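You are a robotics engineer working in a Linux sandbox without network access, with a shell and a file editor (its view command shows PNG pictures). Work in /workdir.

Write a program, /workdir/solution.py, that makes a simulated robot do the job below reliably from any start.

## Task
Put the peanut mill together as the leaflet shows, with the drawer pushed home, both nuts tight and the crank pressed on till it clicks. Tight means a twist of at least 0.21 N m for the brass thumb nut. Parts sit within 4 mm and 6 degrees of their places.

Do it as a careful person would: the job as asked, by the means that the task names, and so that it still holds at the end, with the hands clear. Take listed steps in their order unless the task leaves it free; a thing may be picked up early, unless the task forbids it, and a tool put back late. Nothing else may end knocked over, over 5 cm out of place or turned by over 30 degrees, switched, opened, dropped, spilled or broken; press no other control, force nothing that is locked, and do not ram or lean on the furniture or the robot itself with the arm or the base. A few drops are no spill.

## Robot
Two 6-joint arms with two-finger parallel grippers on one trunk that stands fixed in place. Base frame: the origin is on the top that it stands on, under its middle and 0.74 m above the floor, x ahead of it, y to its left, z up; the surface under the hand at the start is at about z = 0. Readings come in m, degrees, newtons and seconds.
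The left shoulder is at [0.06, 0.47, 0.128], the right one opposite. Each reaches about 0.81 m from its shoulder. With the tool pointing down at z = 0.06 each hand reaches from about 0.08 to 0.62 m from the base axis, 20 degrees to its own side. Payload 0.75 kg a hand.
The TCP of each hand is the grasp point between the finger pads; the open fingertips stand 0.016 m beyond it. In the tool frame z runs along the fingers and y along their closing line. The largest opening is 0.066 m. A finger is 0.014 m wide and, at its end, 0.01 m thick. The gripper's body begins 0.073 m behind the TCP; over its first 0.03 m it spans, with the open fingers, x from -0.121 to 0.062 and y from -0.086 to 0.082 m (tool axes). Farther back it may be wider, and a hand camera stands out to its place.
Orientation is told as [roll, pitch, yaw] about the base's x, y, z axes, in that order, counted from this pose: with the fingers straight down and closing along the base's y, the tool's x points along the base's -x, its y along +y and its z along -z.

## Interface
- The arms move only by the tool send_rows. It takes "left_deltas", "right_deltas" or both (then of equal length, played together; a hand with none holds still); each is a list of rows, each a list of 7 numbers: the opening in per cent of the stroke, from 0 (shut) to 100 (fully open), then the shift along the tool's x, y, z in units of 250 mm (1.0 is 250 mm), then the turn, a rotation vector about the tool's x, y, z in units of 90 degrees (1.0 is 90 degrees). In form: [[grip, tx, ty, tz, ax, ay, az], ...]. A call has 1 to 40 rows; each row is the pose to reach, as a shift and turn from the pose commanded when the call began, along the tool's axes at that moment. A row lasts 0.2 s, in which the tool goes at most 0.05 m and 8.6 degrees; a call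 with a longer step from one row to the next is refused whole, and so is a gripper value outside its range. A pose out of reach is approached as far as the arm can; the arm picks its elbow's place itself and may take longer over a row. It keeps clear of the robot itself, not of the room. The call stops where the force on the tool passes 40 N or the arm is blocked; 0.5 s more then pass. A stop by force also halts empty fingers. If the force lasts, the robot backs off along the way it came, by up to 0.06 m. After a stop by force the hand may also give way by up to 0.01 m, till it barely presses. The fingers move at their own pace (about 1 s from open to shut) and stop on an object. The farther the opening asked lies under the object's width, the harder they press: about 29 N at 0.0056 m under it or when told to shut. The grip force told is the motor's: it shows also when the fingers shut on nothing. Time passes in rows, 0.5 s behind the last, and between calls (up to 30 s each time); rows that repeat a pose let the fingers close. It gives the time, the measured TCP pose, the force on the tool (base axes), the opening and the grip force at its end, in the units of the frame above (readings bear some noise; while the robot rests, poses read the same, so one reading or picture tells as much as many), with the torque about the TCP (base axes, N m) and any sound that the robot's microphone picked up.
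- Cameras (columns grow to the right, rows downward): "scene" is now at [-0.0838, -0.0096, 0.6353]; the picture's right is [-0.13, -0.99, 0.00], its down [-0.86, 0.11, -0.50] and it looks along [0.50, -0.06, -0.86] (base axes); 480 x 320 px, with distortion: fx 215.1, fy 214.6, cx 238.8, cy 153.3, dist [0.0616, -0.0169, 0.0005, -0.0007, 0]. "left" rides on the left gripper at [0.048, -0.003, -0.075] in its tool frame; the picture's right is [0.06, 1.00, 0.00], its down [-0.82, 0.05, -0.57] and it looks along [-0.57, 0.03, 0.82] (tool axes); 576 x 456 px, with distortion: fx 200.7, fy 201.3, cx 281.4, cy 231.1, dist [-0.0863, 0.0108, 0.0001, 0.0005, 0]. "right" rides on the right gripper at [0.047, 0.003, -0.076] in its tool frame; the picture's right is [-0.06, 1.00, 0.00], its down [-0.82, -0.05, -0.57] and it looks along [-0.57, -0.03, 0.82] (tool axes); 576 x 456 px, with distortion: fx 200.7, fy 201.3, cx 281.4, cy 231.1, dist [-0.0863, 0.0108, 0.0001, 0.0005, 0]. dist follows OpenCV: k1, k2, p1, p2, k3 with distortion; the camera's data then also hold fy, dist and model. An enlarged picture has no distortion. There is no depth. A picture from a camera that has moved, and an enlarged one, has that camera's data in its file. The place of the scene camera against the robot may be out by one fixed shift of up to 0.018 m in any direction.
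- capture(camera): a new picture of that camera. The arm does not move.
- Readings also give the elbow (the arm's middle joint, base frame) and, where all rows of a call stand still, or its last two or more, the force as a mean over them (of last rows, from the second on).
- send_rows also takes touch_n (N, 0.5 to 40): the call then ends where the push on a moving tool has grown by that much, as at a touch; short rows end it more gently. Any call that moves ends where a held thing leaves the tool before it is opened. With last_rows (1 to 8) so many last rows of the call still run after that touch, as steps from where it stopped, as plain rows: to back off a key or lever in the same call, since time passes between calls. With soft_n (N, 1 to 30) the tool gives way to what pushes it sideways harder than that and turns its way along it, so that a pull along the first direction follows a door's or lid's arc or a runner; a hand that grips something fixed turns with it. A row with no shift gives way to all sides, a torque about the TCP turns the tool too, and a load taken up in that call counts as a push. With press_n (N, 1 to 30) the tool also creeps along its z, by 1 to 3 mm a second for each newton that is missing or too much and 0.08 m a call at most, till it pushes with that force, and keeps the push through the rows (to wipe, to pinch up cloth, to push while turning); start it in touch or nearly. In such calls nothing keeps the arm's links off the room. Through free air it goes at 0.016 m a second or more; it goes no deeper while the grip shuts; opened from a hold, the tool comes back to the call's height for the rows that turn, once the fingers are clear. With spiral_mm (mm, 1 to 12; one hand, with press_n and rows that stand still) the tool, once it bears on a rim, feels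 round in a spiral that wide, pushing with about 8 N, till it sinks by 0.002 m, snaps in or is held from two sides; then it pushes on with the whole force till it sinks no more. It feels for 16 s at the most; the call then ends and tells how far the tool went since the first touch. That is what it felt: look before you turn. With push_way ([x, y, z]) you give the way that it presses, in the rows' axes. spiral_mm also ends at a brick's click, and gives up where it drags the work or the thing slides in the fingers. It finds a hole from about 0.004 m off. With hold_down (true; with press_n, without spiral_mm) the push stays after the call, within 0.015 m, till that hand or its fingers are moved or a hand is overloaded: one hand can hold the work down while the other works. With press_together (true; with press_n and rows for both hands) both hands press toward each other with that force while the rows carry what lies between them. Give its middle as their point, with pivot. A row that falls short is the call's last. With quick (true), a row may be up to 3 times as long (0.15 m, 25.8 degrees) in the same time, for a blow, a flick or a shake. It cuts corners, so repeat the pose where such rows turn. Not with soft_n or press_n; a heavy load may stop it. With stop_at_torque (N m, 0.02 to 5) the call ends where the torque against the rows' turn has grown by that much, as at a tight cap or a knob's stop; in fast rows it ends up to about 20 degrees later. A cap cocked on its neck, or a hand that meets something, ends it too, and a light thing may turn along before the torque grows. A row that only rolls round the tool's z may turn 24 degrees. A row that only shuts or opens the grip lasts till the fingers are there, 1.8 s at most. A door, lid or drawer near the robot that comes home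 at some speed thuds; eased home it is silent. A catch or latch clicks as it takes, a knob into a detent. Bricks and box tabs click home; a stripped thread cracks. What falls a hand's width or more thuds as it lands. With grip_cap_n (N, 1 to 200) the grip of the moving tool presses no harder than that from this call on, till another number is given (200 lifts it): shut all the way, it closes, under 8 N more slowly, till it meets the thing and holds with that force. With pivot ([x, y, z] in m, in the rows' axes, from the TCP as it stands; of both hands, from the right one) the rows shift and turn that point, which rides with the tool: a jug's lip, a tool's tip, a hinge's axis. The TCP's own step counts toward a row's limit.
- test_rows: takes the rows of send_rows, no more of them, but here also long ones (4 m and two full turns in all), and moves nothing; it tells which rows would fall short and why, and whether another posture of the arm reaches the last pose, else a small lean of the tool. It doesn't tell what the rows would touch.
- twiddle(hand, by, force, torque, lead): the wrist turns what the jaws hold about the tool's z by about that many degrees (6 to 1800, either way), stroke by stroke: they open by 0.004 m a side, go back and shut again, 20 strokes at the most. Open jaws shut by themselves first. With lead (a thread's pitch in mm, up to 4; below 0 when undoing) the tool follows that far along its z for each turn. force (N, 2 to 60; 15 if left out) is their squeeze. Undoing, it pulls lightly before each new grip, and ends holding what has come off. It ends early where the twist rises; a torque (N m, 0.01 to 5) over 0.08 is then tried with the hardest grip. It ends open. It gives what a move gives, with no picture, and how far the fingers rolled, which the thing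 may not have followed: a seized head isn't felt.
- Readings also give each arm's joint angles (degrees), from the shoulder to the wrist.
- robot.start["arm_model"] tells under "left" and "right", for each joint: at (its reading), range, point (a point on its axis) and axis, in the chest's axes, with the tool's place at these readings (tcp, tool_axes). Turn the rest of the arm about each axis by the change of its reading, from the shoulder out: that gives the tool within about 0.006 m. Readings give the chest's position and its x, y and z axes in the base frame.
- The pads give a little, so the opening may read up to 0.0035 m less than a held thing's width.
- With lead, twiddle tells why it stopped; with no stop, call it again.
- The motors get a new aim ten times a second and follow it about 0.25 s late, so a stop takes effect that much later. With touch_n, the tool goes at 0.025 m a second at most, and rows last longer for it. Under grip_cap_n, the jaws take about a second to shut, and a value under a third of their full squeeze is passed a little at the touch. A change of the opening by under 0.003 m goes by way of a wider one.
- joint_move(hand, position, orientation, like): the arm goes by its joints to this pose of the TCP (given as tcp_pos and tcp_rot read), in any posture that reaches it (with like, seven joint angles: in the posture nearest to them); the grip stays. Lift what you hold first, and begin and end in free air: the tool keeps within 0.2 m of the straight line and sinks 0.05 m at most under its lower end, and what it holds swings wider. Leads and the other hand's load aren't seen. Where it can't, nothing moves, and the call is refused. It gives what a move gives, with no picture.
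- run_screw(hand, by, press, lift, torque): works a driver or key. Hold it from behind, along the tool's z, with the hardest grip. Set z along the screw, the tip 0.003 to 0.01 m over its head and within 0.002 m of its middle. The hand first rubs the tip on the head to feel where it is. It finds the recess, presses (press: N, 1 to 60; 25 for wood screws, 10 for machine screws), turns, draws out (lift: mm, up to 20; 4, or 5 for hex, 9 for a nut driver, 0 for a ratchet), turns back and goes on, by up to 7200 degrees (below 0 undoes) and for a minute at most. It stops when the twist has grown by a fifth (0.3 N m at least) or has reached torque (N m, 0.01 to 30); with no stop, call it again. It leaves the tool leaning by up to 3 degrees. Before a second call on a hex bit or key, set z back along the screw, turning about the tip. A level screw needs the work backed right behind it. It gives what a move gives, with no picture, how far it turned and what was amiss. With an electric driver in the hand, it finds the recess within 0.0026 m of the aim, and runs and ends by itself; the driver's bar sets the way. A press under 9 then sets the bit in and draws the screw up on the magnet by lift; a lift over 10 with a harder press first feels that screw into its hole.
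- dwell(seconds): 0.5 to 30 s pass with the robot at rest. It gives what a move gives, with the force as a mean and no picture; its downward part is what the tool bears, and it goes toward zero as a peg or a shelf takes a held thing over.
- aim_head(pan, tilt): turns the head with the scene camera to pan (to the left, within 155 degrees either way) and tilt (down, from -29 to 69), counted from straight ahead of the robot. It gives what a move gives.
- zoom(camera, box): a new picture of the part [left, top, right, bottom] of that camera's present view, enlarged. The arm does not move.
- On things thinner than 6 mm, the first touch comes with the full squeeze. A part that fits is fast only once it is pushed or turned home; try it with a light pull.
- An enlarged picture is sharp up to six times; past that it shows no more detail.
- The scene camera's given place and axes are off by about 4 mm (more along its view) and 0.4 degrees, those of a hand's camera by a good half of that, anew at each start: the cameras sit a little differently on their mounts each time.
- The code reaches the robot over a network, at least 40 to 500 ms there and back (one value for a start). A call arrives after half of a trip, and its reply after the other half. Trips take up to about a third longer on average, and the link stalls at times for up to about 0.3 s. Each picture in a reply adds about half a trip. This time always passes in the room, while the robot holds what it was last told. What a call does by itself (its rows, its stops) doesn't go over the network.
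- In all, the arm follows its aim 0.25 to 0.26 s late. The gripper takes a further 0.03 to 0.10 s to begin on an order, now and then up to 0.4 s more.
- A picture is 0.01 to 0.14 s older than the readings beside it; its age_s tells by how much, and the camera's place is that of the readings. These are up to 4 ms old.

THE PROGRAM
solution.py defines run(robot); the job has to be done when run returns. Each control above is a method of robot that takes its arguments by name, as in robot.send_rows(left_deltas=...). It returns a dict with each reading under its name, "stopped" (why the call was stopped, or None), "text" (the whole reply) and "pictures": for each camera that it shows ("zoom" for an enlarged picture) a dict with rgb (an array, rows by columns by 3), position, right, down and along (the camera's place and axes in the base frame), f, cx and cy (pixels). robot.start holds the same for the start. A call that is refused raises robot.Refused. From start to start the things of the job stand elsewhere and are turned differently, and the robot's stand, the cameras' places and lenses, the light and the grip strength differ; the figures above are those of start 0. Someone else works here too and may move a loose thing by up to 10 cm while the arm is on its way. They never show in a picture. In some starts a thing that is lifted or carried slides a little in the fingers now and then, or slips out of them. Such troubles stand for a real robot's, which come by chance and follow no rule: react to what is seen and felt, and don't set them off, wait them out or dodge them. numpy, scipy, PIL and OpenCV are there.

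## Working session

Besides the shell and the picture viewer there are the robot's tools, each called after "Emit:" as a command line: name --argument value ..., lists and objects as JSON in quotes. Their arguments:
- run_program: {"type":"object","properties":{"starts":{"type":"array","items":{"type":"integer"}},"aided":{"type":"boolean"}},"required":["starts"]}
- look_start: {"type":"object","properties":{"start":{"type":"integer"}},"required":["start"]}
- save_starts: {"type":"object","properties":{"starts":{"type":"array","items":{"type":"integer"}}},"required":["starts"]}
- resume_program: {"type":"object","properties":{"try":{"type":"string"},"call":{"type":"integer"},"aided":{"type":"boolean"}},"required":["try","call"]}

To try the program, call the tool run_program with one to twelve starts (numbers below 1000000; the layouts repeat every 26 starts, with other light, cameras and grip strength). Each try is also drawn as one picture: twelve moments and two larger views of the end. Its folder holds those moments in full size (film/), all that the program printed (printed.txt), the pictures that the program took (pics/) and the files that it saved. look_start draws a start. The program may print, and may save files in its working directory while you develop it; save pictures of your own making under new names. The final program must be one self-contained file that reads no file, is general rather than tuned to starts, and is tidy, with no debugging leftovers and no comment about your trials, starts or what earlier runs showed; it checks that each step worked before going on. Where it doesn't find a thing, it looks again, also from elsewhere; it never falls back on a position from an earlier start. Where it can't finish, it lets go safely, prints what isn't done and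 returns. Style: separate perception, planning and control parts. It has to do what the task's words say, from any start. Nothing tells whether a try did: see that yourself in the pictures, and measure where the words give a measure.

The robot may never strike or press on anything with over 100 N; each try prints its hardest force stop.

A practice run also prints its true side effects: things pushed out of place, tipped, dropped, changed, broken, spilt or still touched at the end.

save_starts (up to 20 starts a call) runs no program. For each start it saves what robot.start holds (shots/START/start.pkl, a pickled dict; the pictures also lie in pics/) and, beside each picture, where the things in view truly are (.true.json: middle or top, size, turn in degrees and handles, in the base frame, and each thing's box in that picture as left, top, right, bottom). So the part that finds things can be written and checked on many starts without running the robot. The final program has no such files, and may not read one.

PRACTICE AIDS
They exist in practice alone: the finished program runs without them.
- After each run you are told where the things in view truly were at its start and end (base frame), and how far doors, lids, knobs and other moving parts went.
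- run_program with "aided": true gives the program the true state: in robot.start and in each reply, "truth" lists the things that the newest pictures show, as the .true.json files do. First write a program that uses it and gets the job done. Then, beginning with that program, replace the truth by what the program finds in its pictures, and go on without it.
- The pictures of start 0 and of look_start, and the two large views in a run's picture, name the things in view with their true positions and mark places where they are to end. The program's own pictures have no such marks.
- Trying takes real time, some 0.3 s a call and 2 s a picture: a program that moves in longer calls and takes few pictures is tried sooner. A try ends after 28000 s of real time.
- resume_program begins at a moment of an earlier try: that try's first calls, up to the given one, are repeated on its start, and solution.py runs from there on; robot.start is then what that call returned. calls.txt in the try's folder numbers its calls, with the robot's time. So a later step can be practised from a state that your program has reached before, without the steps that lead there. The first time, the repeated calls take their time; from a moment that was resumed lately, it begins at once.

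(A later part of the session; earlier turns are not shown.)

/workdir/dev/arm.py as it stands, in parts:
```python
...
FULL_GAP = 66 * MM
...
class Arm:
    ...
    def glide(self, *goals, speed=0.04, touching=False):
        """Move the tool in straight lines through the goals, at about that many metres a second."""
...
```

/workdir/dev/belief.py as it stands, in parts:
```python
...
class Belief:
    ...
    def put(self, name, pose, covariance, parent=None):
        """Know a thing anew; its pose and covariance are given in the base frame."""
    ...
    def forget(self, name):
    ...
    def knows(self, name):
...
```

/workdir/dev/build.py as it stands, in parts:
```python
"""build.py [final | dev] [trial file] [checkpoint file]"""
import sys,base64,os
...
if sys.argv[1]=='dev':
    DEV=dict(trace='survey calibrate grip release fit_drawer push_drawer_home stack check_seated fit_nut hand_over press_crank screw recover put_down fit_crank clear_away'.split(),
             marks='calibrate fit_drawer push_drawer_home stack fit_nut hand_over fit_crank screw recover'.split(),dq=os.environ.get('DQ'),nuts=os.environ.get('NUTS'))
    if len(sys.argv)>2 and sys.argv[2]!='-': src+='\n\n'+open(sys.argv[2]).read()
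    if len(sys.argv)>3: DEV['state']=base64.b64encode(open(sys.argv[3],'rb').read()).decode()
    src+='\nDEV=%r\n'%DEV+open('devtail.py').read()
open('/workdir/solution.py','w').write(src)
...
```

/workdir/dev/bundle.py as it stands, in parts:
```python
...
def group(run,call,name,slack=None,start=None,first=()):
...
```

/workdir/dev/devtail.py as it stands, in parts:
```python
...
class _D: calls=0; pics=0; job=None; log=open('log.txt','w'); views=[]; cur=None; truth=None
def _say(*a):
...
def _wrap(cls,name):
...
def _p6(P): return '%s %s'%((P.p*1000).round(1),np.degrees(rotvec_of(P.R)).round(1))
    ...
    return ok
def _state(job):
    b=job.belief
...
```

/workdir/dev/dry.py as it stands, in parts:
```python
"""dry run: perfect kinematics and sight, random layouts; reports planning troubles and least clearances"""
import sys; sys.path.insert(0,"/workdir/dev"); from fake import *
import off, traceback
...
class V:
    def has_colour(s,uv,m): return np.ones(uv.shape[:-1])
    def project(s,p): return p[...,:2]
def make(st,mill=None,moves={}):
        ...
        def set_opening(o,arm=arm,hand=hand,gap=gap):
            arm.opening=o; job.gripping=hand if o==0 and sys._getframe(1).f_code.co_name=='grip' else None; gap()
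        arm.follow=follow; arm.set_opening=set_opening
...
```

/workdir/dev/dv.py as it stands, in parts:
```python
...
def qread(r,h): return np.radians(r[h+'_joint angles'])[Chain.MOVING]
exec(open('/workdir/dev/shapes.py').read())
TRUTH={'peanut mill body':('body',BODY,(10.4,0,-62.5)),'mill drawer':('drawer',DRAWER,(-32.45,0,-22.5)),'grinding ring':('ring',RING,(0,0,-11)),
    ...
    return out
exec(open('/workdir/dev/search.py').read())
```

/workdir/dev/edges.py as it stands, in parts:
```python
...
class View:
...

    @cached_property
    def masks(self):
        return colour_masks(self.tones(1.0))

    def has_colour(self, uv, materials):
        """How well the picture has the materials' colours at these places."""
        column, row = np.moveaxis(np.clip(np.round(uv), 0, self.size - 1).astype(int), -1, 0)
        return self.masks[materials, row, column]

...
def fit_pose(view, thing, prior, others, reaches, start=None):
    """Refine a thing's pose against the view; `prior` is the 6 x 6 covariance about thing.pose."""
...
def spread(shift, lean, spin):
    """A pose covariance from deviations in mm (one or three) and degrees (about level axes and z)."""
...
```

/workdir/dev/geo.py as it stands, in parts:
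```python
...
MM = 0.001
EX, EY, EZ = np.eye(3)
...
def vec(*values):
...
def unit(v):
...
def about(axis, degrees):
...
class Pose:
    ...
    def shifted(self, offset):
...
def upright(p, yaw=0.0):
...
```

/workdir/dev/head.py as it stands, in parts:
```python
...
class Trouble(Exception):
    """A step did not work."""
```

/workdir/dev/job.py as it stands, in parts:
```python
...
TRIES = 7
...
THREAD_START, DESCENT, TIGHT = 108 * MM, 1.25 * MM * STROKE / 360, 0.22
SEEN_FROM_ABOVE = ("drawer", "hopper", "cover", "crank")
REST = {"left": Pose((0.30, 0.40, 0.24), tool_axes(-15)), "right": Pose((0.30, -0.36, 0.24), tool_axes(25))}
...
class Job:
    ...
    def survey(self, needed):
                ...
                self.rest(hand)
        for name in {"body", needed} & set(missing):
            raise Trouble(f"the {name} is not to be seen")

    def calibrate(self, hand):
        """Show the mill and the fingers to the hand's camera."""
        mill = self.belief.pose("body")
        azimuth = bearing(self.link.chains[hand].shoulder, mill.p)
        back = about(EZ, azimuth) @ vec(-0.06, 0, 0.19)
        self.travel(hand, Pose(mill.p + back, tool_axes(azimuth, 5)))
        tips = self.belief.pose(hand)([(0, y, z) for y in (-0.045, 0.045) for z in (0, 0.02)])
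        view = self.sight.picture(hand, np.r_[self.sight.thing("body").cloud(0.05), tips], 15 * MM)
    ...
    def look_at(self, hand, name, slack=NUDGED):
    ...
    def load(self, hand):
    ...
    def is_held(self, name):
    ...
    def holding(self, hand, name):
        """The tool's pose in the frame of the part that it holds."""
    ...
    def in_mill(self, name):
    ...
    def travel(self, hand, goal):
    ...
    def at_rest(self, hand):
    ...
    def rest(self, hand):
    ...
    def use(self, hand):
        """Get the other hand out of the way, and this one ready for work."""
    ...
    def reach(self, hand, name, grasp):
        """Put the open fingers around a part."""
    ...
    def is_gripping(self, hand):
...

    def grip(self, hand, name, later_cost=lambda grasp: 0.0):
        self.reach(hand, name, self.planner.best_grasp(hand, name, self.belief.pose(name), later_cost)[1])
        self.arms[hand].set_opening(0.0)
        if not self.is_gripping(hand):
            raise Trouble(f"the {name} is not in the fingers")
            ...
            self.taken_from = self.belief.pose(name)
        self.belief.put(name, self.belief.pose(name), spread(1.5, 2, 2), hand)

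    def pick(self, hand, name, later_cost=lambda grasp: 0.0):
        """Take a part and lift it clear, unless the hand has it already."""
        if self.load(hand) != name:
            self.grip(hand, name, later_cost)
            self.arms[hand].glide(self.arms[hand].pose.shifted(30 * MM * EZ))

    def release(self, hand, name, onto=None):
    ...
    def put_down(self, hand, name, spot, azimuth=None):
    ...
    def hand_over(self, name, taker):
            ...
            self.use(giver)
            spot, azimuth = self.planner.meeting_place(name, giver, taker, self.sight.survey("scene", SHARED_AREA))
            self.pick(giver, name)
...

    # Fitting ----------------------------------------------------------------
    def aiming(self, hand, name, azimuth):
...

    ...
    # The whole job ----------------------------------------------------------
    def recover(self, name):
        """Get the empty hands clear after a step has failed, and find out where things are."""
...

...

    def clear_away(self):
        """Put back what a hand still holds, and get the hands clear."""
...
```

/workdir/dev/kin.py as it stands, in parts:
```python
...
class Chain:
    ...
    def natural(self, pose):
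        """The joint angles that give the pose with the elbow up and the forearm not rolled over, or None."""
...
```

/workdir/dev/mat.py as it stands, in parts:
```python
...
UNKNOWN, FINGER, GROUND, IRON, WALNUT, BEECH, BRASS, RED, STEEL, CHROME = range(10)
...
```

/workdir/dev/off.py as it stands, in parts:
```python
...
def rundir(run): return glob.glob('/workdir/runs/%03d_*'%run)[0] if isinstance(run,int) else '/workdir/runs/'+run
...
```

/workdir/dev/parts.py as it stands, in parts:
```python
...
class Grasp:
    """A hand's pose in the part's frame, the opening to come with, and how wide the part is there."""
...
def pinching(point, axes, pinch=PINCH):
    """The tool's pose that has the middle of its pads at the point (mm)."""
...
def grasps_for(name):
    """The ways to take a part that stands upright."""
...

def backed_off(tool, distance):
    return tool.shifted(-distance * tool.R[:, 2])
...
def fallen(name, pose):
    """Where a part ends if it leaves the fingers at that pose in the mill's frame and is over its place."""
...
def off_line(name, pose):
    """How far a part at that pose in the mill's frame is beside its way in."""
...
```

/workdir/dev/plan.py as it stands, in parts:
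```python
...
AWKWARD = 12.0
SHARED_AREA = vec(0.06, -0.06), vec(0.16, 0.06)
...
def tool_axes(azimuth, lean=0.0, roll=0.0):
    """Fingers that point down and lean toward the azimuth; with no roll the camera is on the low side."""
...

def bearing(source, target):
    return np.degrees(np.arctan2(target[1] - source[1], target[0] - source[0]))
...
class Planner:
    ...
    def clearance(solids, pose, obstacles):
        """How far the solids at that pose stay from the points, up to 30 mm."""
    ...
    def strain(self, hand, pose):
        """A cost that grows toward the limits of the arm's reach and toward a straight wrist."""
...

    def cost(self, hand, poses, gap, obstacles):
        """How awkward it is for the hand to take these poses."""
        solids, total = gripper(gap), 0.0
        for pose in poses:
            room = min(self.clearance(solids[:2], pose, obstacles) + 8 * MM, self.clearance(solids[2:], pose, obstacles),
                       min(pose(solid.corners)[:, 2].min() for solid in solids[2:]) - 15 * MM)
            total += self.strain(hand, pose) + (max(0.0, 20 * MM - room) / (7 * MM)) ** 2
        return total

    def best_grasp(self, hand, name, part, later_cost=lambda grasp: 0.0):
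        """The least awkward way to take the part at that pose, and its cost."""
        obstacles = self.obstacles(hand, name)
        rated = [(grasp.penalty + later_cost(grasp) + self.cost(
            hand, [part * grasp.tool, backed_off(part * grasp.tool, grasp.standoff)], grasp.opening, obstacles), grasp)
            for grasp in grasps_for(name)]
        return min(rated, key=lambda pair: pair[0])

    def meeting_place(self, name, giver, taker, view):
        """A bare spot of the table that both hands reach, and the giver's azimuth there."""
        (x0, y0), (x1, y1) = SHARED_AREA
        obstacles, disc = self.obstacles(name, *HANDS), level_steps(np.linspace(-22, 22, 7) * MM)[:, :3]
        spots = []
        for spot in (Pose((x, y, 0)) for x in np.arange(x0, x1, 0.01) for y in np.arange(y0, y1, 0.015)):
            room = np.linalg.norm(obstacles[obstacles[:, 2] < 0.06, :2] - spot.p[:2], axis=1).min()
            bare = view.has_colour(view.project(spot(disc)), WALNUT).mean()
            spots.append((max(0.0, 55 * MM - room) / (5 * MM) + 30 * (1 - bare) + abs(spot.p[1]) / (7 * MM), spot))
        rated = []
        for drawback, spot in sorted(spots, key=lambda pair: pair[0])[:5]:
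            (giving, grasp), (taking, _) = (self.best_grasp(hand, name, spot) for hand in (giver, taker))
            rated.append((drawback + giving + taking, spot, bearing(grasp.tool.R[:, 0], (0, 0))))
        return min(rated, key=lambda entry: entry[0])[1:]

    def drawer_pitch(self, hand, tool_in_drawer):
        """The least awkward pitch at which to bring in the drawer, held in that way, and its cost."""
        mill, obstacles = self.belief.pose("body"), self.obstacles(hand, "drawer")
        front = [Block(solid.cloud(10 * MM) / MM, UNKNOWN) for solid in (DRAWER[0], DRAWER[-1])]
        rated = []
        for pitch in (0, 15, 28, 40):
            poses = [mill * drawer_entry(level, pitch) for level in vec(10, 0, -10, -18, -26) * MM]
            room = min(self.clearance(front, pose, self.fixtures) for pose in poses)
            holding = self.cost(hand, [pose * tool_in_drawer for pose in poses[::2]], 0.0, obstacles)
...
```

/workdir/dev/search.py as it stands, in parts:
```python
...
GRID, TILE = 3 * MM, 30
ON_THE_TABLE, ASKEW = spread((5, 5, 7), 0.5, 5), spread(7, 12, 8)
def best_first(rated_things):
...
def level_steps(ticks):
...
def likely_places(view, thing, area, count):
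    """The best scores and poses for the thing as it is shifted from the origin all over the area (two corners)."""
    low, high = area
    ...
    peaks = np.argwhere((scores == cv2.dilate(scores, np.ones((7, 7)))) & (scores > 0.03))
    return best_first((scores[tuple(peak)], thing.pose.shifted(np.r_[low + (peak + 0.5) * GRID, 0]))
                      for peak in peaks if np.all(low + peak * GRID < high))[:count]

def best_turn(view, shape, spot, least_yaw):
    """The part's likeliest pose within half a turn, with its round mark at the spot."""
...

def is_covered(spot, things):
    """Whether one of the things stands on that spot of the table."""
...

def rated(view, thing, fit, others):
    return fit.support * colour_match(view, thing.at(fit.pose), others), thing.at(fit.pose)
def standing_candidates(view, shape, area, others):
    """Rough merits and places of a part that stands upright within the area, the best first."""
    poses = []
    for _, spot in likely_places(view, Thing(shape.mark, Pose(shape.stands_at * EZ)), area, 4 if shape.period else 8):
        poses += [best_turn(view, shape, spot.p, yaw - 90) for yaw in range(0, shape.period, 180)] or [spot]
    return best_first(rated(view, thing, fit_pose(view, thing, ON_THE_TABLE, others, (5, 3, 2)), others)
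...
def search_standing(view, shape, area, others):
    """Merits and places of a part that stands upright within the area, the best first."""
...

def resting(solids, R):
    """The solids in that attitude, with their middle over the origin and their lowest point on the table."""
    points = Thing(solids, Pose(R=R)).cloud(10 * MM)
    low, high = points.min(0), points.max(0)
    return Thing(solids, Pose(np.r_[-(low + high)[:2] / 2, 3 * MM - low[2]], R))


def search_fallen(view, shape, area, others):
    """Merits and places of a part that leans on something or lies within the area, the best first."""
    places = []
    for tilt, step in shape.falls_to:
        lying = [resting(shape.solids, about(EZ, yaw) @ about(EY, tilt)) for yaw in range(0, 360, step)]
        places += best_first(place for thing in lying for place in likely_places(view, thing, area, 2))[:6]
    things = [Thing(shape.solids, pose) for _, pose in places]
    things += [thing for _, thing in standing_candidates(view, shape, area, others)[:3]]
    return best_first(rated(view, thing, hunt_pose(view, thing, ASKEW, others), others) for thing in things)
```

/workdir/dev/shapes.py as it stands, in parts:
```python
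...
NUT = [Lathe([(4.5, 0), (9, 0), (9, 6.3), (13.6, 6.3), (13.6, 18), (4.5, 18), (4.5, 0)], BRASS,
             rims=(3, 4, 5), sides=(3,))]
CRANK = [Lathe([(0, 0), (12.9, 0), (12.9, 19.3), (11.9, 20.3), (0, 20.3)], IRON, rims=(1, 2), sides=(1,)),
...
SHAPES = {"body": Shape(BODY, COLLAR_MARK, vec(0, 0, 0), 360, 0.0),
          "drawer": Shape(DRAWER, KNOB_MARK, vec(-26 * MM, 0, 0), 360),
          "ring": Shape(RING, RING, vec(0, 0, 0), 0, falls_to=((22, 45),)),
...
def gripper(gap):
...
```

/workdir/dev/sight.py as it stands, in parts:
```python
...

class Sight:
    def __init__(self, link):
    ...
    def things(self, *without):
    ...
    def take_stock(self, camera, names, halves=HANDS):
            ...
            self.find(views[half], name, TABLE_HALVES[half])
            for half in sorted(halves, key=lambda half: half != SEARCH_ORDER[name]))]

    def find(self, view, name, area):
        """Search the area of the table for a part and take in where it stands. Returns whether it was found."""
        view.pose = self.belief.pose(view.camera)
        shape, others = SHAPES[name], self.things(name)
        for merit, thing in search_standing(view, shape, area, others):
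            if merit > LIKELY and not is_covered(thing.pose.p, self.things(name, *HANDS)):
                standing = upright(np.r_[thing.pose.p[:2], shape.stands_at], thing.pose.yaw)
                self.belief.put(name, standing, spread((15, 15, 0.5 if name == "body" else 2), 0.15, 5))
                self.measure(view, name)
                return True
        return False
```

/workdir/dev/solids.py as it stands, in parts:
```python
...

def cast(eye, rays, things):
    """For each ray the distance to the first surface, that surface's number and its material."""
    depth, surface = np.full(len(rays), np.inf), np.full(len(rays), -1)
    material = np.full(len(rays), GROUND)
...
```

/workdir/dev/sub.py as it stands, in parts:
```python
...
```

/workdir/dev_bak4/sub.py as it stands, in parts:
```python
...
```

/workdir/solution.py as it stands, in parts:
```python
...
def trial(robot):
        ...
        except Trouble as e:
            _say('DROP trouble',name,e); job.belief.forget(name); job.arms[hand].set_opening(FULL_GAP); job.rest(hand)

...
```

View /tmp/m.png

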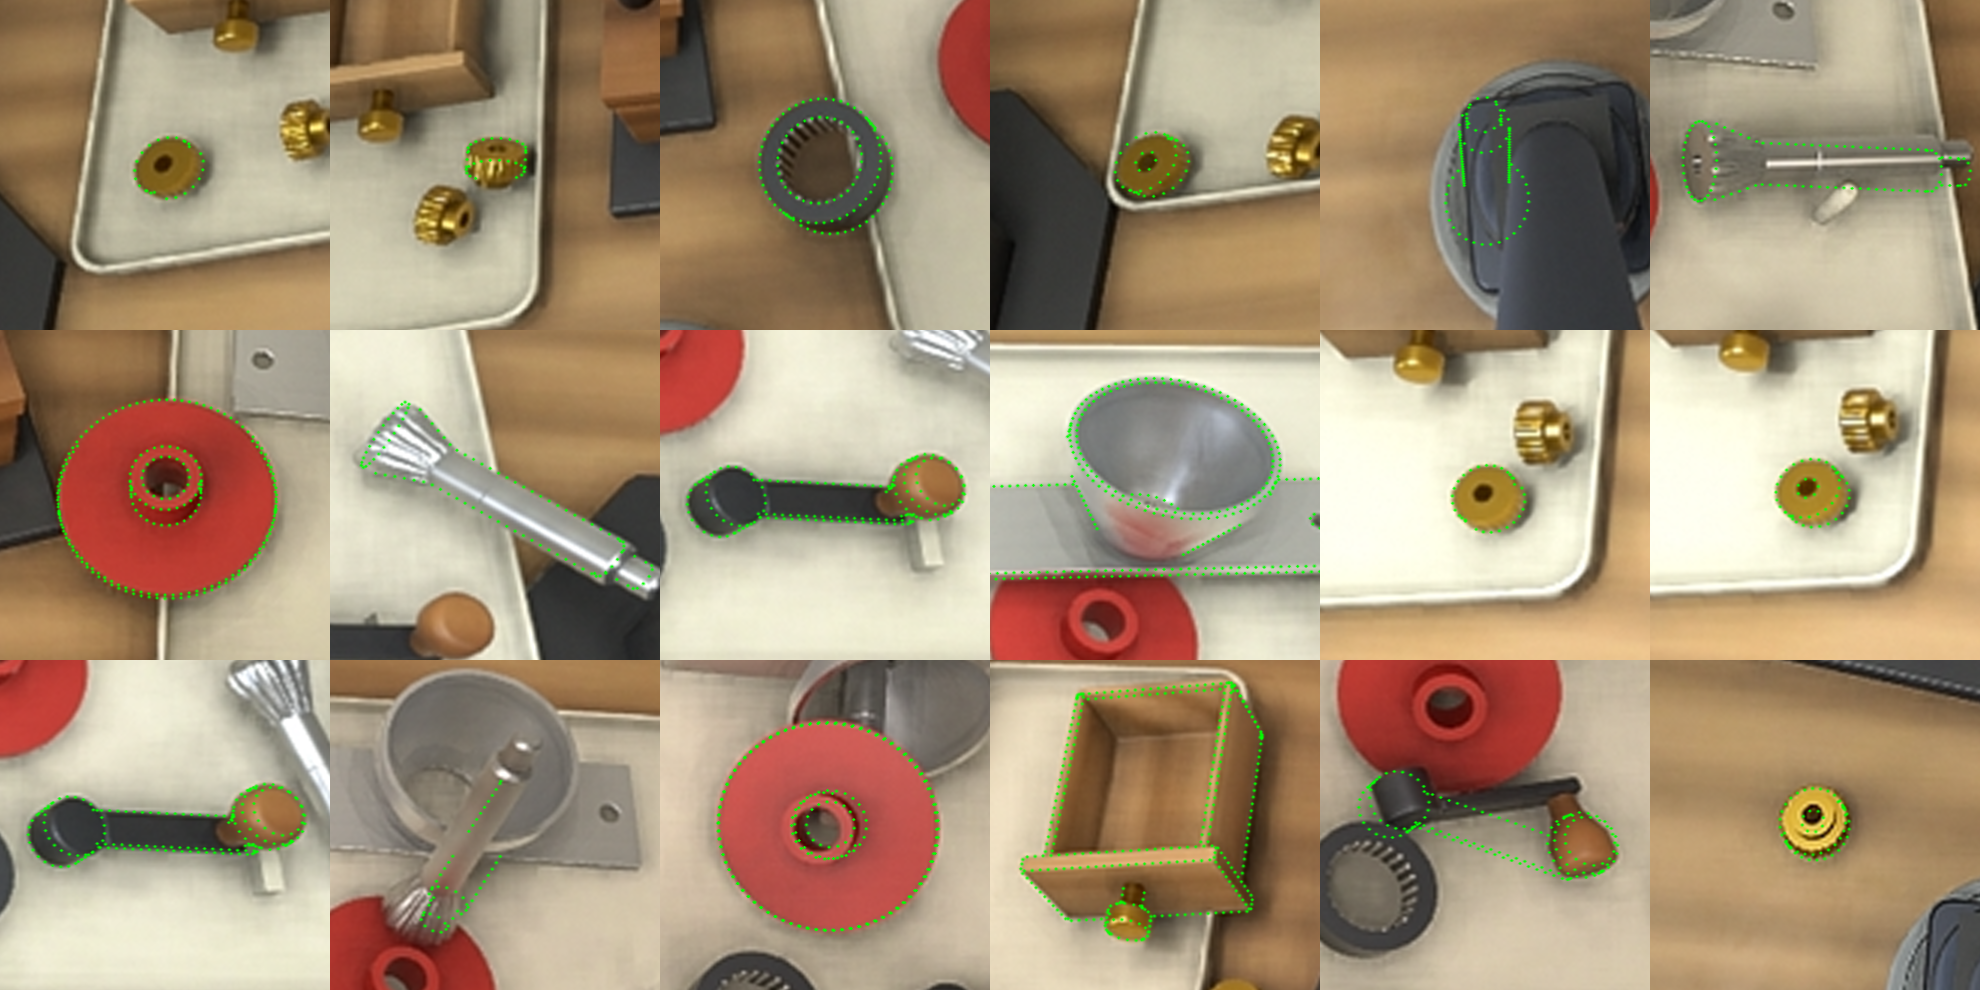

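```bash
cd /workdir/dev && cat > /tmp/e1.py <<'E'
import sys; sys.path.insert(0,'/workdir/dev')
from sub import sub
s=open('search.py').read()
a=s.index('def is_covered'); b=s.index('def rated(')
s=s[:a]+'''def is_covered(point, things):
    """Whether one of the things rises above the point."""
    around = point + level_steps(vec(-8, 0, 8) * MM)[:, :3]
    return np.any(cast(point + EZ, unit(around - point - EZ), things)[0] < 1)


'''+s[b:]
a=s.index('def resting')
s=s[:a]+'''def resting(solids, R):
    """The solids in that attitude, with their middle over the origin and their lowest point at its height."""
    thing = Thing(solids, Pose(R=R))
    return thing.at(Pose(-np.r_[thing.middle[:2], thing.cloud(5 * MM)[:, 2].min()], R))


def fallen_candidates(view, shape, area, others):
    """Rough merits and places of a part that stands, leans or lies within the area."""
    candidates = standing_candidates(view, shape, area, others)
    for tilt, step in shape.falls_to:
        for yaw in range(0, 360, step):
            pose = resting(shape.solids, about(EZ, yaw) @ about(EY, tilt)).pose.shifted(shape.stands_at * EZ)
            candidates += likely_places(view, Thing(shape.solids, pose), area, 4)
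    return candidates
'''
s=s.replace('''    return best_first((scores[tuple(peak)], thing.pose.shifted(np.r_[low + (peak + 0.5) * GRID, 0]))
''','''    return best_first((scores[tuple(peak)], thing.at(thing.pose.shifted(np.r_[low + (peak + 0.5) * GRID, 0])))
''').replace('The best scores and poses for the thing','The best scores and places of the thing').replace('''poses += [best_turn(view, shape, spot.p, yaw - 90) for yaw in range(0, shape.period, 180)] or [spot]''','''poses += [best_turn(view, shape, mark.pose.p, yaw - 90) for yaw in range(0, shape.period, 180)] or [mark.pose]''').replace('for _, spot in likely_places','for _, mark in likely_places')
open('search.py','w').write(s)
sub('solids.py','''

def cast(eye''','''
    @cached_property
    def middle(self):
        points = self.cloud(20 * MM)
        return (points.min(0) + points.max(0)) / 2


def cast(eye''')
sub('shapes.py','''             rims=(3, 4, 5), sides=(3,))]''','''             rims=(0, 1, 3, 4, 5), sides=(1, 3))]''')
s=open('sight.py').read()
a=s.index('    def find(self')
s=s[:a]+'''    def find(self, view, name, area):
        """Search the area of the table for a part and take in where it stands. Returns whether it was found."""
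        view.pose = self.belief.pose(view.camera)
        shape, standing_around = SHAPES[name], self.things(name, *HANDS) + [Thing(POLE, Pose())]
        for merit, thing in search_standing(view, shape, area, self.things(name)):
            if merit > LIKELY and not is_covered(thing.pose.p, standing_around):
                standing = upright(np.r_[thing.pose.p[:2], shape.stands_at], thing.pose.yaw)
                self.belief.put(name, standing, spread((15, 15, 0.5 if name == "body" else 2), 0.15, 5))
                self.measure(view, name)
                return True
        return False

    def suspects(self, name):
        """The ways in which a fallen part may lie as seen from above, in one group for each spot, the best first."""
        candidates, standing_around = [], self.things(name, *HANDS) + [Thing(POLE, Pose())]
        for area in TABLE_HALVES.values():
            candidates += fallen_candidates(self.survey("scene", area), SHAPES[name], area, self.things(name))
        groups = []
        for _, thing in best_first(candidates):
            near = [group for group in groups if np.linalg.norm((group[0].middle - thing.middle)[:2]) < 30 * MM]
            if near:
                near[0].append(thing)
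            else:
                groups.append([thing])
        return [group[:16] for group in groups if not is_covered(group[0].middle, standing_around)]

    def tell_apart(self, hand, name, suspects):
        """Look closely and take in the best of the suspects, if it is the part. Upright ones are preferred."""
        view = self.picture(hand, suspects[0].cloud(0.02), 25 * MM)
        fits = [hunt_pose(view, thing, ASKEW, self.things(name)) for thing in suspects]
        best = max(fits, key=lambda fit: fit.support * (fit.count >= 40) + 0.04 * (fit.pose.lean < 10))
        if best.support > LIKELY + 0.1:
            self.belief.put(name, best.pose, spread(5, 4, 4))
            return self.measure(view, name)
        return False
'''
open('sight.py','w').write(s)
sub('parts.py','''def backed_off(''','''def righting_grasps(name, part):
    """The ways to take the spindle or a nut that has fallen over, each with the attitude in which to put it down.

    The fingers close along a level line and swing about it. A nut needs less than a right angle: it tips the rest.
    """
    usual, up = grasps_for(name)[0], part.R[2]
    middle, swing = (vec(0, 0, 58), 110) if name == "spindle" else (vec(0, 0, 12), 77)
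    floor = Thing(SHAPES[name].solids, part).cloud(5 * MM)[:, 2].min()
    point = middle + up * max(0.0, 13 - (part(middle * MM)[2] - floor) / MM)
    turns = range(0, 360, 45) if part.lean > 160 else [bearing(up, (0, 0))]
    return [(Grasp(pinching(point, tool_axes(turn, part.lean - back, roll)), usual.width + 18 * MM, usual.width, 45 * MM),
             about(EY, max(0.0, part.lean - swing)) @ about(EZ, -turn))
            for turn in turns for back, roll in ((22, 0), (32, 0), (35, 180), (45, 180))]


def backed_off(''')
s=open('plan.py').read()
a=s.index('    def cost(self'); b=s.index('    def drawer_pitch')
s=s[:a]+'''    def cost(self, hand, poses, gap, obstacles):
        """How awkward it is for the hand to take these poses. The fingers may come closer than the rest of it."""
        solids, total = gripper(gap), 0.0
        for pose in poses:
            heights = [pose(solid.corners)[:, 2].min() for solid in solids]
            room = min(self.clearance(solids[:2], pose, obstacles) + 8 * MM, 3 * min(heights[:2]) + 5 * MM,
                       self.clearance(solids[2:], pose, obstacles), min(heights[2:]) - 15 * MM)
            total += self.strain(hand, pose) + (max(0.0, 20 * MM - room) / (7 * MM)) ** 2
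        return total

    def grasp_cost(self, hand, grasp, part, obstacles):
        tool = part * grasp.tool
        return grasp.penalty + self.cost(hand, [tool, backed_off(tool, grasp.standoff)], grasp.opening, obstacles)

    def best_grasp(self, hand, name, part, later_cost=lambda grasp: 0.0):
        """The cost of the least awkward way to take the part at that pose, and that way."""
        obstacles = self.obstacles(hand, name)
        return cheapest((later_cost(grasp) + self.grasp_cost(hand, grasp, part, obstacles), grasp)
                        for grasp in grasps_for(name))

    def bare_spots(self, name):
        """Spots of the table that both hands reach and where there is room for a part, each after its drawback."""
        (x0, y0), (x1, y1) = SHARED_AREA
        view, obstacles = self.sight.survey("scene", SHARED_AREA), self.obstacles(name, *HANDS)
        disc, spots = level_steps(np.linspace(-22, 22, 7) * MM)[:, :3], []
        for spot in (Pose((x, y, 0)) for x in np.arange(x0, x1, 0.01) for y in np.arange(y0, y1, 0.015)):
            room = np.linalg.norm(obstacles[obstacles[:, 2] < 0.06, :2] - spot.p[:2], axis=1).min()
            bare = view.has_colour(view.project(spot(disc)), WALNUT).mean()
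            spots.append((max(0.0, 55 * MM - room) / (5 * MM) + 30 * (1 - bare) + abs(spot.p[1]) / (7 * MM), spot))
        return sorted(spots, key=lambda pair: pair[0])[:5]

    def meeting_place(self, name, giver, taker):
        """The spot at which one hand puts a part down for the other, and the giver's azimuth there."""
        options = []
        for drawback, spot in self.bare_spots(name):
            (giving, grasp), (taking, _) = (self.best_grasp(hand, name, spot) for hand in (giver, taker))
            options.append((drawback + giving + taking, spot, bearing(grasp.tool.R[:, 0], (0, 0))))
        return cheapest(options)[1:]

    def way_to_right(self, name):
        """The hand and the grasp with which to stand a fallen part up, and the pose in which to put it down."""
        part, spots, options = self.belief.pose(name), self.bare_spots(name)[:3], []
        obstacles = self.obstacles(name, *HANDS)
        ways = [(self.grasp_cost(hand, grasp, part, obstacles), hand, grasp, attitude)
                for hand in HANDS for grasp, attitude in righting_grasps(name, part)]
        for taking, hand, grasp, attitude in sorted(ways, key=lambda way: way[0])[:5]:
            standing = resting(SHAPES[name].solids, attitude).pose
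            for place in (upright(spot.p, yaw) * standing for _, spot in spots for yaw in range(0, 360, 20)):
                options.append((taking + self.grasp_cost(hand, grasp, place, obstacles), hand, grasp, place))
        cost, *way = cheapest(options)
        if cost > 2 * AWKWARD:
            raise Trouble(f"the {name} has fallen where it cannot be taken")
        return way

'''+s[b:]
s=s.replace('''def bearing(''','''def cheapest(options):
    return min(options, key=lambda option: option[0])


def bearing(''')
open('plan.py','w').write(s)

sub('job.py','''        for name in {"body", needed} & set(missing):
            raise Trouble(f"the {name} is not to be seen")

    def calibrate(self, hand):
        """Show the mill and the fingers to the hand's camera."""
        mill = self.belief.pose("body")
        azimuth = bearing(self.link.chains[hand].shoulder, mill.p)
        back = about(EZ, azimuth) @ vec(-0.06, 0, 0.19)
        self.travel(hand, Pose(mill.p + back, tool_axes(azimuth, 5)))
''','''        if "body" in missing:
            raise Trouble("the mill is not to be seen")

    def inspect(self, name):
        """Find out from close by how a part lies that may have fallen over."""
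        for hand in HANDS:
            self.rest(hand)
        self.belief.forget(name)
        for suspects in self.sight.suspects(name)[:4]:
            hand = "left" if suspects[0].middle[1] > 0 else "right"
            self.use(hand)
            self.travel(hand, self.planner.viewpoint(hand, suspects[0].middle))
            if self.sight.tell_apart(hand, name, suspects):
                return
        raise Trouble(f"the {name} is not to be seen")

    def calibrate(self, hand):
        """Show the mill and the fingers to the hand's camera."""
        self.travel(hand, self.planner.viewpoint(hand, self.belief.pose("body").p))
''')
sub('plan.py','''    def grasp_cost(''','''    def viewpoint(self, hand, point):
        """A pose from which the hand's camera looks down at the point."""
        shoulder = self.chains[hand].shoulder
        azimuth, back = bearing(shoulder, point), min(np.linalg.norm((point - shoulder)[:2]) - 0.2, 0.06)
        return Pose(point * vec(1, 1, 0) + about(EZ, azimuth) @ vec(-back, 0, 0.19), tool_axes(azimuth, 5))

    def grasp_cost(''')
sub('job.py','''    def grip(self, hand, name, later_cost=lambda grasp: 0.0):
        self.reach(hand, name, self.planner.best_grasp(hand, name, self.belief.pose(name), later_cost)[1])
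        self.arms[hand].set_opening(0.0)
''','''    def lift(self, hand, name, grasp):
        arm = self.arms[hand]
        self.reach(hand, name, grasp)
        arm.set_opening(0.0)
''')
sub('job.py','''        self.belief.put(name, self.belief.pose(name), spread(1.5, 2, 2), hand)

''','''        self.belief.put(name, self.belief.pose(name), spread(1.5, 2, 2), hand)
        arm.glide(arm.pose.shifted(30 * MM * EZ))

''')
sub('job.py','''        """Take a part and lift it clear, unless the hand has it already."""
        if self.load(hand) != name:
            self.grip(hand, name, later_cost)
            self.arms[hand].glide(self.arms[hand].pose.shifted(30 * MM * EZ))
''','''        """Lift a part in the least awkward way, unless the hand has it already."""
        if self.load(hand) != name:
            self.lift(hand, name, self.planner.best_grasp(hand, name, self.belief.pose(name), later_cost)[1])
''')
sub('job.py','self.planner.meeting_place(name, giver, taker, self.sight.survey("scene", SHARED_AREA))','self.planner.meeting_place(name, giver, taker)')
sub('job.py','''    # Fitting ---''','''    def retrieve(self, name):
        """Find a part that has fallen, and stand it up again if it lies."""
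        for _ in range(4):
            self.inspect(name)
            if self.belief.pose(name).lean < 35 or name not in CAN_BE_RIGHTED:
                return
            hand, grasp, place = self.planner.way_to_right(name)
            self.use(hand)
            self.lift(hand, name, grasp)
            self.put_down(hand, name, place)
        raise Trouble(f"the {name} does not stand")

    # Fitting ---''')
sub('job.py','''SEEN_FROM_ABOVE =''','''CAN_BE_RIGHTED = ("spindle", "near nut", "far nut")
SEEN_FROM_ABOVE =''')
s=open('job.py').read()
a=s.index('    def recover('); b=s.index('    def clear_away')
s=s[:a]+'''    def recover(self, name, may_have_fallen):
        """Get the empty hands clear after a step has failed, and find out where things are."""
        for hand, arm in self.arms.items():
            if self.load(hand) and not self.is_gripping(hand):
                self.belief.put(name, self.belief.pose("body") * fallen(name, self.in_mill(name)), SLIPPED, "body")
                may_have_fallen = True
            if self.load(hand):
                self.look_at(hand, name, 9 * SLIPPED)
            elif not self.at_rest(hand):
                arm.set_opening(max(arm.opening, min(arm.gap + 12 * MM, FULL_GAP)))
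                if arm.pose.p[2] < 0.22:
                    arm.glide(backed_off(arm.pose, 30 * MM))
                self.rest(hand)
        if self.belief.knows(name) and not self.is_held(name) and off_line(name, self.in_mill(name)) > 12 * MM:
            self.belief.forget(name)
        self.locate(name, may_have_fallen)

    def locate(self, name, may_have_fallen=False):
        self.survey(name)
        if not self.belief.knows(name) or (may_have_fallen and self.belief.parent[name] is None):
            self.retrieve(name)

    def attempt(self, step, name):
        for attempt in range(TRIES):
            try:
                if attempt:
                    self.recover(name, may_have_fallen=attempt % 3 == 0)
                elif not self.belief.knows(name):
                    self.locate(name)
                return step(name)
            except Trouble:
                if attempt == TRIES - 1:
                    raise

'''+s[b:]
open('job.py','w').write(s)
sub('build.py',"trace='survey calibrate grip release","trace='survey inspect retrieve calibrate lift release")
sub('build.py',"screw recover'.split(),dq","screw recover retrieve'.split(),dq")
sub('dry.py',"co_name=='grip'","co_name=='lift'")
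sub('devtail.py','''def _state(job):''','''@_wrap(Sight,'tell_apart')
def _(orig,self,hand,name,suspects):
    global hunt_pose
    keep=hunt_pose; fits=[]
    def hunt_pose(*a): f=keep(*a); fits.append(f); return f
    try: return orig(self,hand,name,suspects)
    finally:
        hunt_pose=keep; _pk.dump([(t.pose.p,t.pose.R) for t in suspects],open('suspects%d.pkl'%_D.calls,'wb'))
        _say(' apart',name,(suspects[0].middle*1000).round(),' '.join('%.2f/%.0f'%(f.support,f.pose.lean) for f in sorted(fits[:len(suspects)],key=lambda f:-f.support)))
@_wrap(Planner,'way_to_right')
def _(orig,self,name):
    hand,grasp,place=orig(self,name); _say(' righting',hand,*[np.degrees(self.chains[hand].natural(p*grasp.tool)).round() for p in (self.belief.pose(name),place)],_p6(place)); return hand,grasp,place
def _state(job):''')
E
python3 /tmp/e1.py; cat > /tmp/f1.py <<'E'
import sys; sys.path.insert(0,"/workdir/dev"); from off import *
import re,ast
cases=[]
for st in (0,1,4,6,12):
    run='033_start%d'%st
    for l in open(rundir(run)+'/log.txt'):
        m=re.match(r'\[(\d+) \d+s\] DROP (.*) h \d+ \w+ (.*)',l)
        if m:
            tr=ast.literal_eval(m[3])
            if any(t[2] for t in tr) and ('nut' in m[2] or 'spi' in m[2]): cases.append((run,int(m[1]),m[2],tr))
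def f(c):
    run,call,name,tr=c; t=time.time()
    job,vl=load(run,call+1); job,vr=load(run,call+2); job.sight.survey=lambda cam,area: vl if area[1][1]>.2 else vr
    job.belief.forget(name); G=job.sight.suspects(name)
    return '%s %d %s truth %s\n   %s %.0fs'%(run[4:],call,name,[((np.array(t[0])*1000).round().tolist(),t[2]) for t in tr],['%s %d %s'%((g[0].middle*1000).round(),len(g),[round(t.pose.lean) for t in g[:3]]) for g in G[:4]],time.time()-t)
if __name__=='__main__':
    from multiprocessing import Pool
    with Pool(2) as p:
        for s in p.imap(f,cases): print(s,flush=True)
E
cd /workdir; OMP_NUM_THREADS=1 OPENBLAS_NUM_THREADS=1 python3 /tmp/f1.py some
```

```text
start0 38 near nut truth [([138.0, 319.0, 13.0], 0), ([148.0, 252.0, 18.0], 90)]
   ['[150. 250.  18.] 16 [90, 90, 90]'] 16s
start0 53 far nut truth [([175.0, 235.0, 16.0], 46), ([150.0, 256.0, 18.0], 90)]
   ['[178. 233.  14.] 16 [0, 90, 90]', '[153. 256.  18.] 16 [90, 90, 90]'] 16s
start0 154 far nut truth [([112.0, 347.0, 13.0], 0), ([112.0, 278.0, 18.0], 90)]
   ['[113. 347.  14.] 16 [0, 90, 90]', '[111. 281.  18.] 16 [90, 90, 90]'] 18s
start0 185 spindle truth [([232.0, -103.0, 23.0], 87)]
   ['[ 250. -174.   62.] 16 [0, 0, 92]', '[ 228. -130.   21.] 16 [92, 92, 92]', '[ 150. -106.   21.] 8 [92, 92, 92]', '[ 226. -100.   21.] 11 [92, 92, 92]'] 81s
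start1 20 spindle truth [([165.0, -324.0, 20.0], 90)]
   ['[ 251. -205.   64.] 16 [0, 92, 92]', '[249. 350.  21.] 16 [92, 92, 92]', '[ 172. -308.   21.] 16 [92, 92, 92]', '[ 245. -245.   64.] 16 [0, 0, 92]'] 83s
start4 19 spindle truth [([123.0, -342.0, 58.0], 61)]
   ['[ 148. -362.   21.] 16 [92, 92, 92]', '[270. 382.  21.] 16 [92, 92, 92]', '[ 262. -209.   62.] 16 [0, 92, 92]', '[  46. -157.   63.] 3 [0, 0, 92]'] 79s
start4 140 near nut truth [([162.0, 258.0, 18.0], 90), ([130.0, 277.0, 13.0], 0)]
   ['[159. 259.  18.] 16 [90, 90, 90]'] 22s
start4 154 far nut truth [([162.0, 258.0, 18.0], 90), ([127.0, 277.0, 13.0], 0)]
   ['[126. 280.  12.] 16 [0, 90, 90]', '[160. 262.  18.] 16 [90, 90, 0]'] 23s
start6 20 spindle truth [([189.0, -204.0, 73.0], 16)]
   ['[ 189. -193.   61.] 16 [0, 0, 92]', '[283. 373.  21.] 16 [92, 92, 92]', '[ 235. -177.   62.] 16 [0, 92, 92]', '[ 228. -248.   62.] 16 [0, 92, 92]'] 66s
start12 168 far nut truth [([133.0, 217.0, 11.0], 11), ([75.0, 89.0, 9.0], 180)]
   ['[68. 89. 12.] 16 [0, 180, 90]'] 13s
```

```bash
cd /workdir/dev && cat > /tmp/e1.py <<'E'
import sys; sys.path.insert(0,'/workdir/dev')
from sub import sub
sub('search.py','''    candidates = standing_candidates(view, shape, area, others)
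    for tilt''','''    lying = []
    for tilt''')
sub('search.py','''            candidates += likely_places(view, Thing(shape.solids, pose), area, 4)
    return candidates
''','''            lying += likely_places(view, Thing(shape.solids, pose), area, 4)
    return standing_candidates(view, shape, area, others) + [
        (rated(view, thing, fit_pose(view, thing, ASKEW, others, (5, 3, 2)), others)[0], thing)
        for _, thing in best_first(lying)[:50]]
''')
sub('search.py','''def is_covered(point, things):
    """Whether one of the things rises above the point."""
    around = point + level_steps(vec(-8, 0, 8) * MM)[:, :3]
    return np.any(cast(point + EZ, unit(around - point - EZ), things)[0] < 1)
''','''def is_covered(thing, others):
    """Whether one of the others rises above the thing's origin or above its middle."""
    around = unit(level_steps(vec(-8, 0, 8) * MM)[:, :3] - EZ)
    return any(np.any(cast(point + EZ, around, others)[0] < 1) for point in (thing.pose.p, thing.middle))
''')
sub('sight.py','is_covered(thing.pose.p, standing_around)','is_covered(thing, standing_around)')
sub('sight.py','is_covered(group[0].middle, standing_around)','is_covered(group[0], standing_around)')
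E
python3 /tmp/e1.py; cd /workdir; OMP_NUM_THREADS=1 OPENBLAS_NUM_THREADS=1 python3 /tmp/f1.py some | cut -c1-220
```

```text
start0 38 near nut truth [([138.0, 319.0, 13.0], 0), ([148.0, 252.0, 18.0], 90)]
   ['[147. 250.  18.] 16 [90, 90, 90]'] 28s
start0 53 far nut truth [([175.0, 235.0, 16.0], 46), ([150.0, 256.0, 18.0], 90)]
   ['[174. 232.  18.] 16 [90, 90, 90]', '[153. 256.  18.] 16 [90, 90, 90]'] 29s
start0 154 far nut truth [([112.0, 347.0, 13.0], 0), ([112.0, 278.0, 18.0], 90)]
   ['[113. 347.  14.] 16 [0, 90, 90]', '[111. 281.  18.] 16 [90, 90, 90]'] 27s
start0 185 spindle truth [([232.0, -103.0, 23.0], 87)]
   ['[ 235. -128.   21.] 16 [92, 92, 92]', '[ 150. -106.   21.] 3 [92, 92, 92]', '[336. 310.  21.] 10 [92, 92, 92]', '[  84. -302.   21.] 2 [92, 0]'] 92s
start1 20 spindle truth [([165.0, -324.0, 20.0], 90)]
   ['[249. 350.  21.] 14 [92, 92, 92]', '[ 172. -328.   21.] 16 [92, 92, 92]', '[298. 308.  21.] 4 [92, 92, 92]', '[ 192. -247.   21.] 12 [92, 92, 92]'] 79s
start4 19 spindle truth [([123.0, -342.0, 58.0], 61)]
   ['[270. 382.  21.] 16 [92, 92, 92]', '[ 148. -362.   21.] 16 [92, 92, 92]', '[324. 347.  21.] 16 [92, 92, 92]', '[ 180. -346.   21.] 1 [92]'] 80s
start4 140 near nut truth [([162.0, 258.0, 18.0], 90), ([130.0, 277.0, 13.0], 0)]
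   ['[159. 259.  18.] 16 [90, 180, 90]'] 24s
start4 154 far nut truth [([162.0, 258.0, 18.0], 90), ([127.0, 277.0, 13.0], 0)]
   ['[126. 280.  12.] 16 [0, 90, 90]', '[159. 259.  18.] 16 [90, 90, 90]'] 26s
start6 20 spindle truth [([189.0, -204.0, 73.0], 16)]
   ['[283. 373.  21.] 16 [92, 92, 92]', '[336. 338.  21.] 16 [92, 92, 92]', '[234. 380.  21.] 3 [92, 92, 92]', '[  31. -163.   21.] 2 [92, 0]'] 92s
start12 168 far nut truth [([133.0, 217.0, 11.0], 11), ([75.0, 89.0, 9.0], 180)]
   ['[70. 92. 13.] 16 [180, 90, 90]'] 26s
```

```bash
cd /workdir/dev && cat > /tmp/e1.py <<'E'
import sys; sys.path.insert(0,'/workdir/dev')
from sub import sub
s=open('sight.py').read()
a=s.index('    def suspects('); b=s.index('        groups = []')
s=s[:a]+'''    def suspects(self, name, half):
        """The ways in which a fallen part may lie on that half of the table, grouped by spot, the best first."""
        area, standing_around = TABLE_HALVES[half], self.things(name, *HANDS) + [Thing(POLE, Pose())]
        candidates = fallen_candidates(self.survey("scene", area), SHAPES[name], area, self.things(name))
'''+s[b:]
s=s.replace('view = self.picture(hand, suspects[0].cloud(0.02), 25 * MM)','view = self.picture(hand, np.concatenate([thing.cloud(0.02) for thing in suspects]), 15 * MM)')
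s=s.replace('for half in sorted(halves, key=lambda half: half != SEARCH_ORDER[name]))]','for half in own_half_first(name) if half in halves)]')
s=s.replace('''class Sight:''','''def own_half_first(name):
    return sorted(HANDS, key=lambda half: half != SEARCH_ORDER[name])


class Sight:''')
open('sight.py','w').write(s)
s=open('job.py').read()
a=s.index('        for hand in HANDS:\n            self.rest(hand)\n        self.belief.forget(name)'); b=s.index('    def calibrate')
s=s[:a]+'''        self.belief.forget(name)
        for half in own_half_first(name):
            for hand in HANDS:
                self.rest(hand)
            for suspects in self.sight.suspects(name, half)[:4]:
                self.use(half)
                self.travel(half, self.planner.viewpoint(half, suspects[0].middle))
                if self.sight.tell_apart(half, name, suspects):
                    return
        raise Trouble(f"the {name} is not to be seen")

'''+s[b:]
open('job.py','w').write(s)
E
python3 /tmp/e1.py; cd /workdir; cat > /tmp/tr.py <<'E'
def trial(robot):
    job=Job(robot); job.survey('drawer'); r=np.random.default_rng(int(abs(job.belief.pose('body').p[0])*1e6))
    def tr(name):
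        job.link.call('capture',camera='scene'); return [((np.array(t['centre'])*1000).round().tolist(),t['tilt']) for t in _D.truth if (name.split()[-1] in t['name'].split()[-1])]
    for name in NAMES:
        hand='left' if name in ('drawer','near nut','far nut') else 'right'
        try:
            job.use(hand); home=job.belief.pose(name); job.pick(hand,name); arm=job.arms[hand]
            for k in range(30):
                a=r.uniform(0,360); turn=about(about(EZ,a)@EX,r.uniform(45,60) if 'nut' in name else 28); P=job.belief.pose(name)
                place=Pose(home.p+vec(*r.uniform(-.02,.02,2),.06 if 'nut' in name else .03),turn@P.R); goal=place*job.holding(hand,name)
                if job.planner.cost(hand,[goal],.05,job.planner.obstacles(hand,name))<1: break
            job.travel(hand,goal); job.belief.forget(name); arm.set_opening(FULL_GAP); arm.glide(arm.pose.shifted(.06*EZ)); job.rest(hand)
            _say('DROP',name,tr(name))
            job.locate(name,True); _say('DROP believed',(job.sight.thing(name).middle*1000).round(),round(job.belief.pose(name).lean))
            for h in HANDS: job.rest(h)
            _say('DROP after',tr(name))
            if np.linalg.norm(job.belief.pose(name).p-home.p)>.1:
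                job.use(hand); job.pick(hand,name); job.put_down(hand,name,Pose(home.p),bearing(job.arms[hand].chain.shoulder,home.p)); job.rest(hand)
        except Trouble as e:
            _say('DROP trouble',name,e,tr(name)); job.clear_away()
NAMES=('spindle','near nut','far nut')
E
python3 dev/build.py dev /tmp/tr.py
```

```text
built 2203 lines
```

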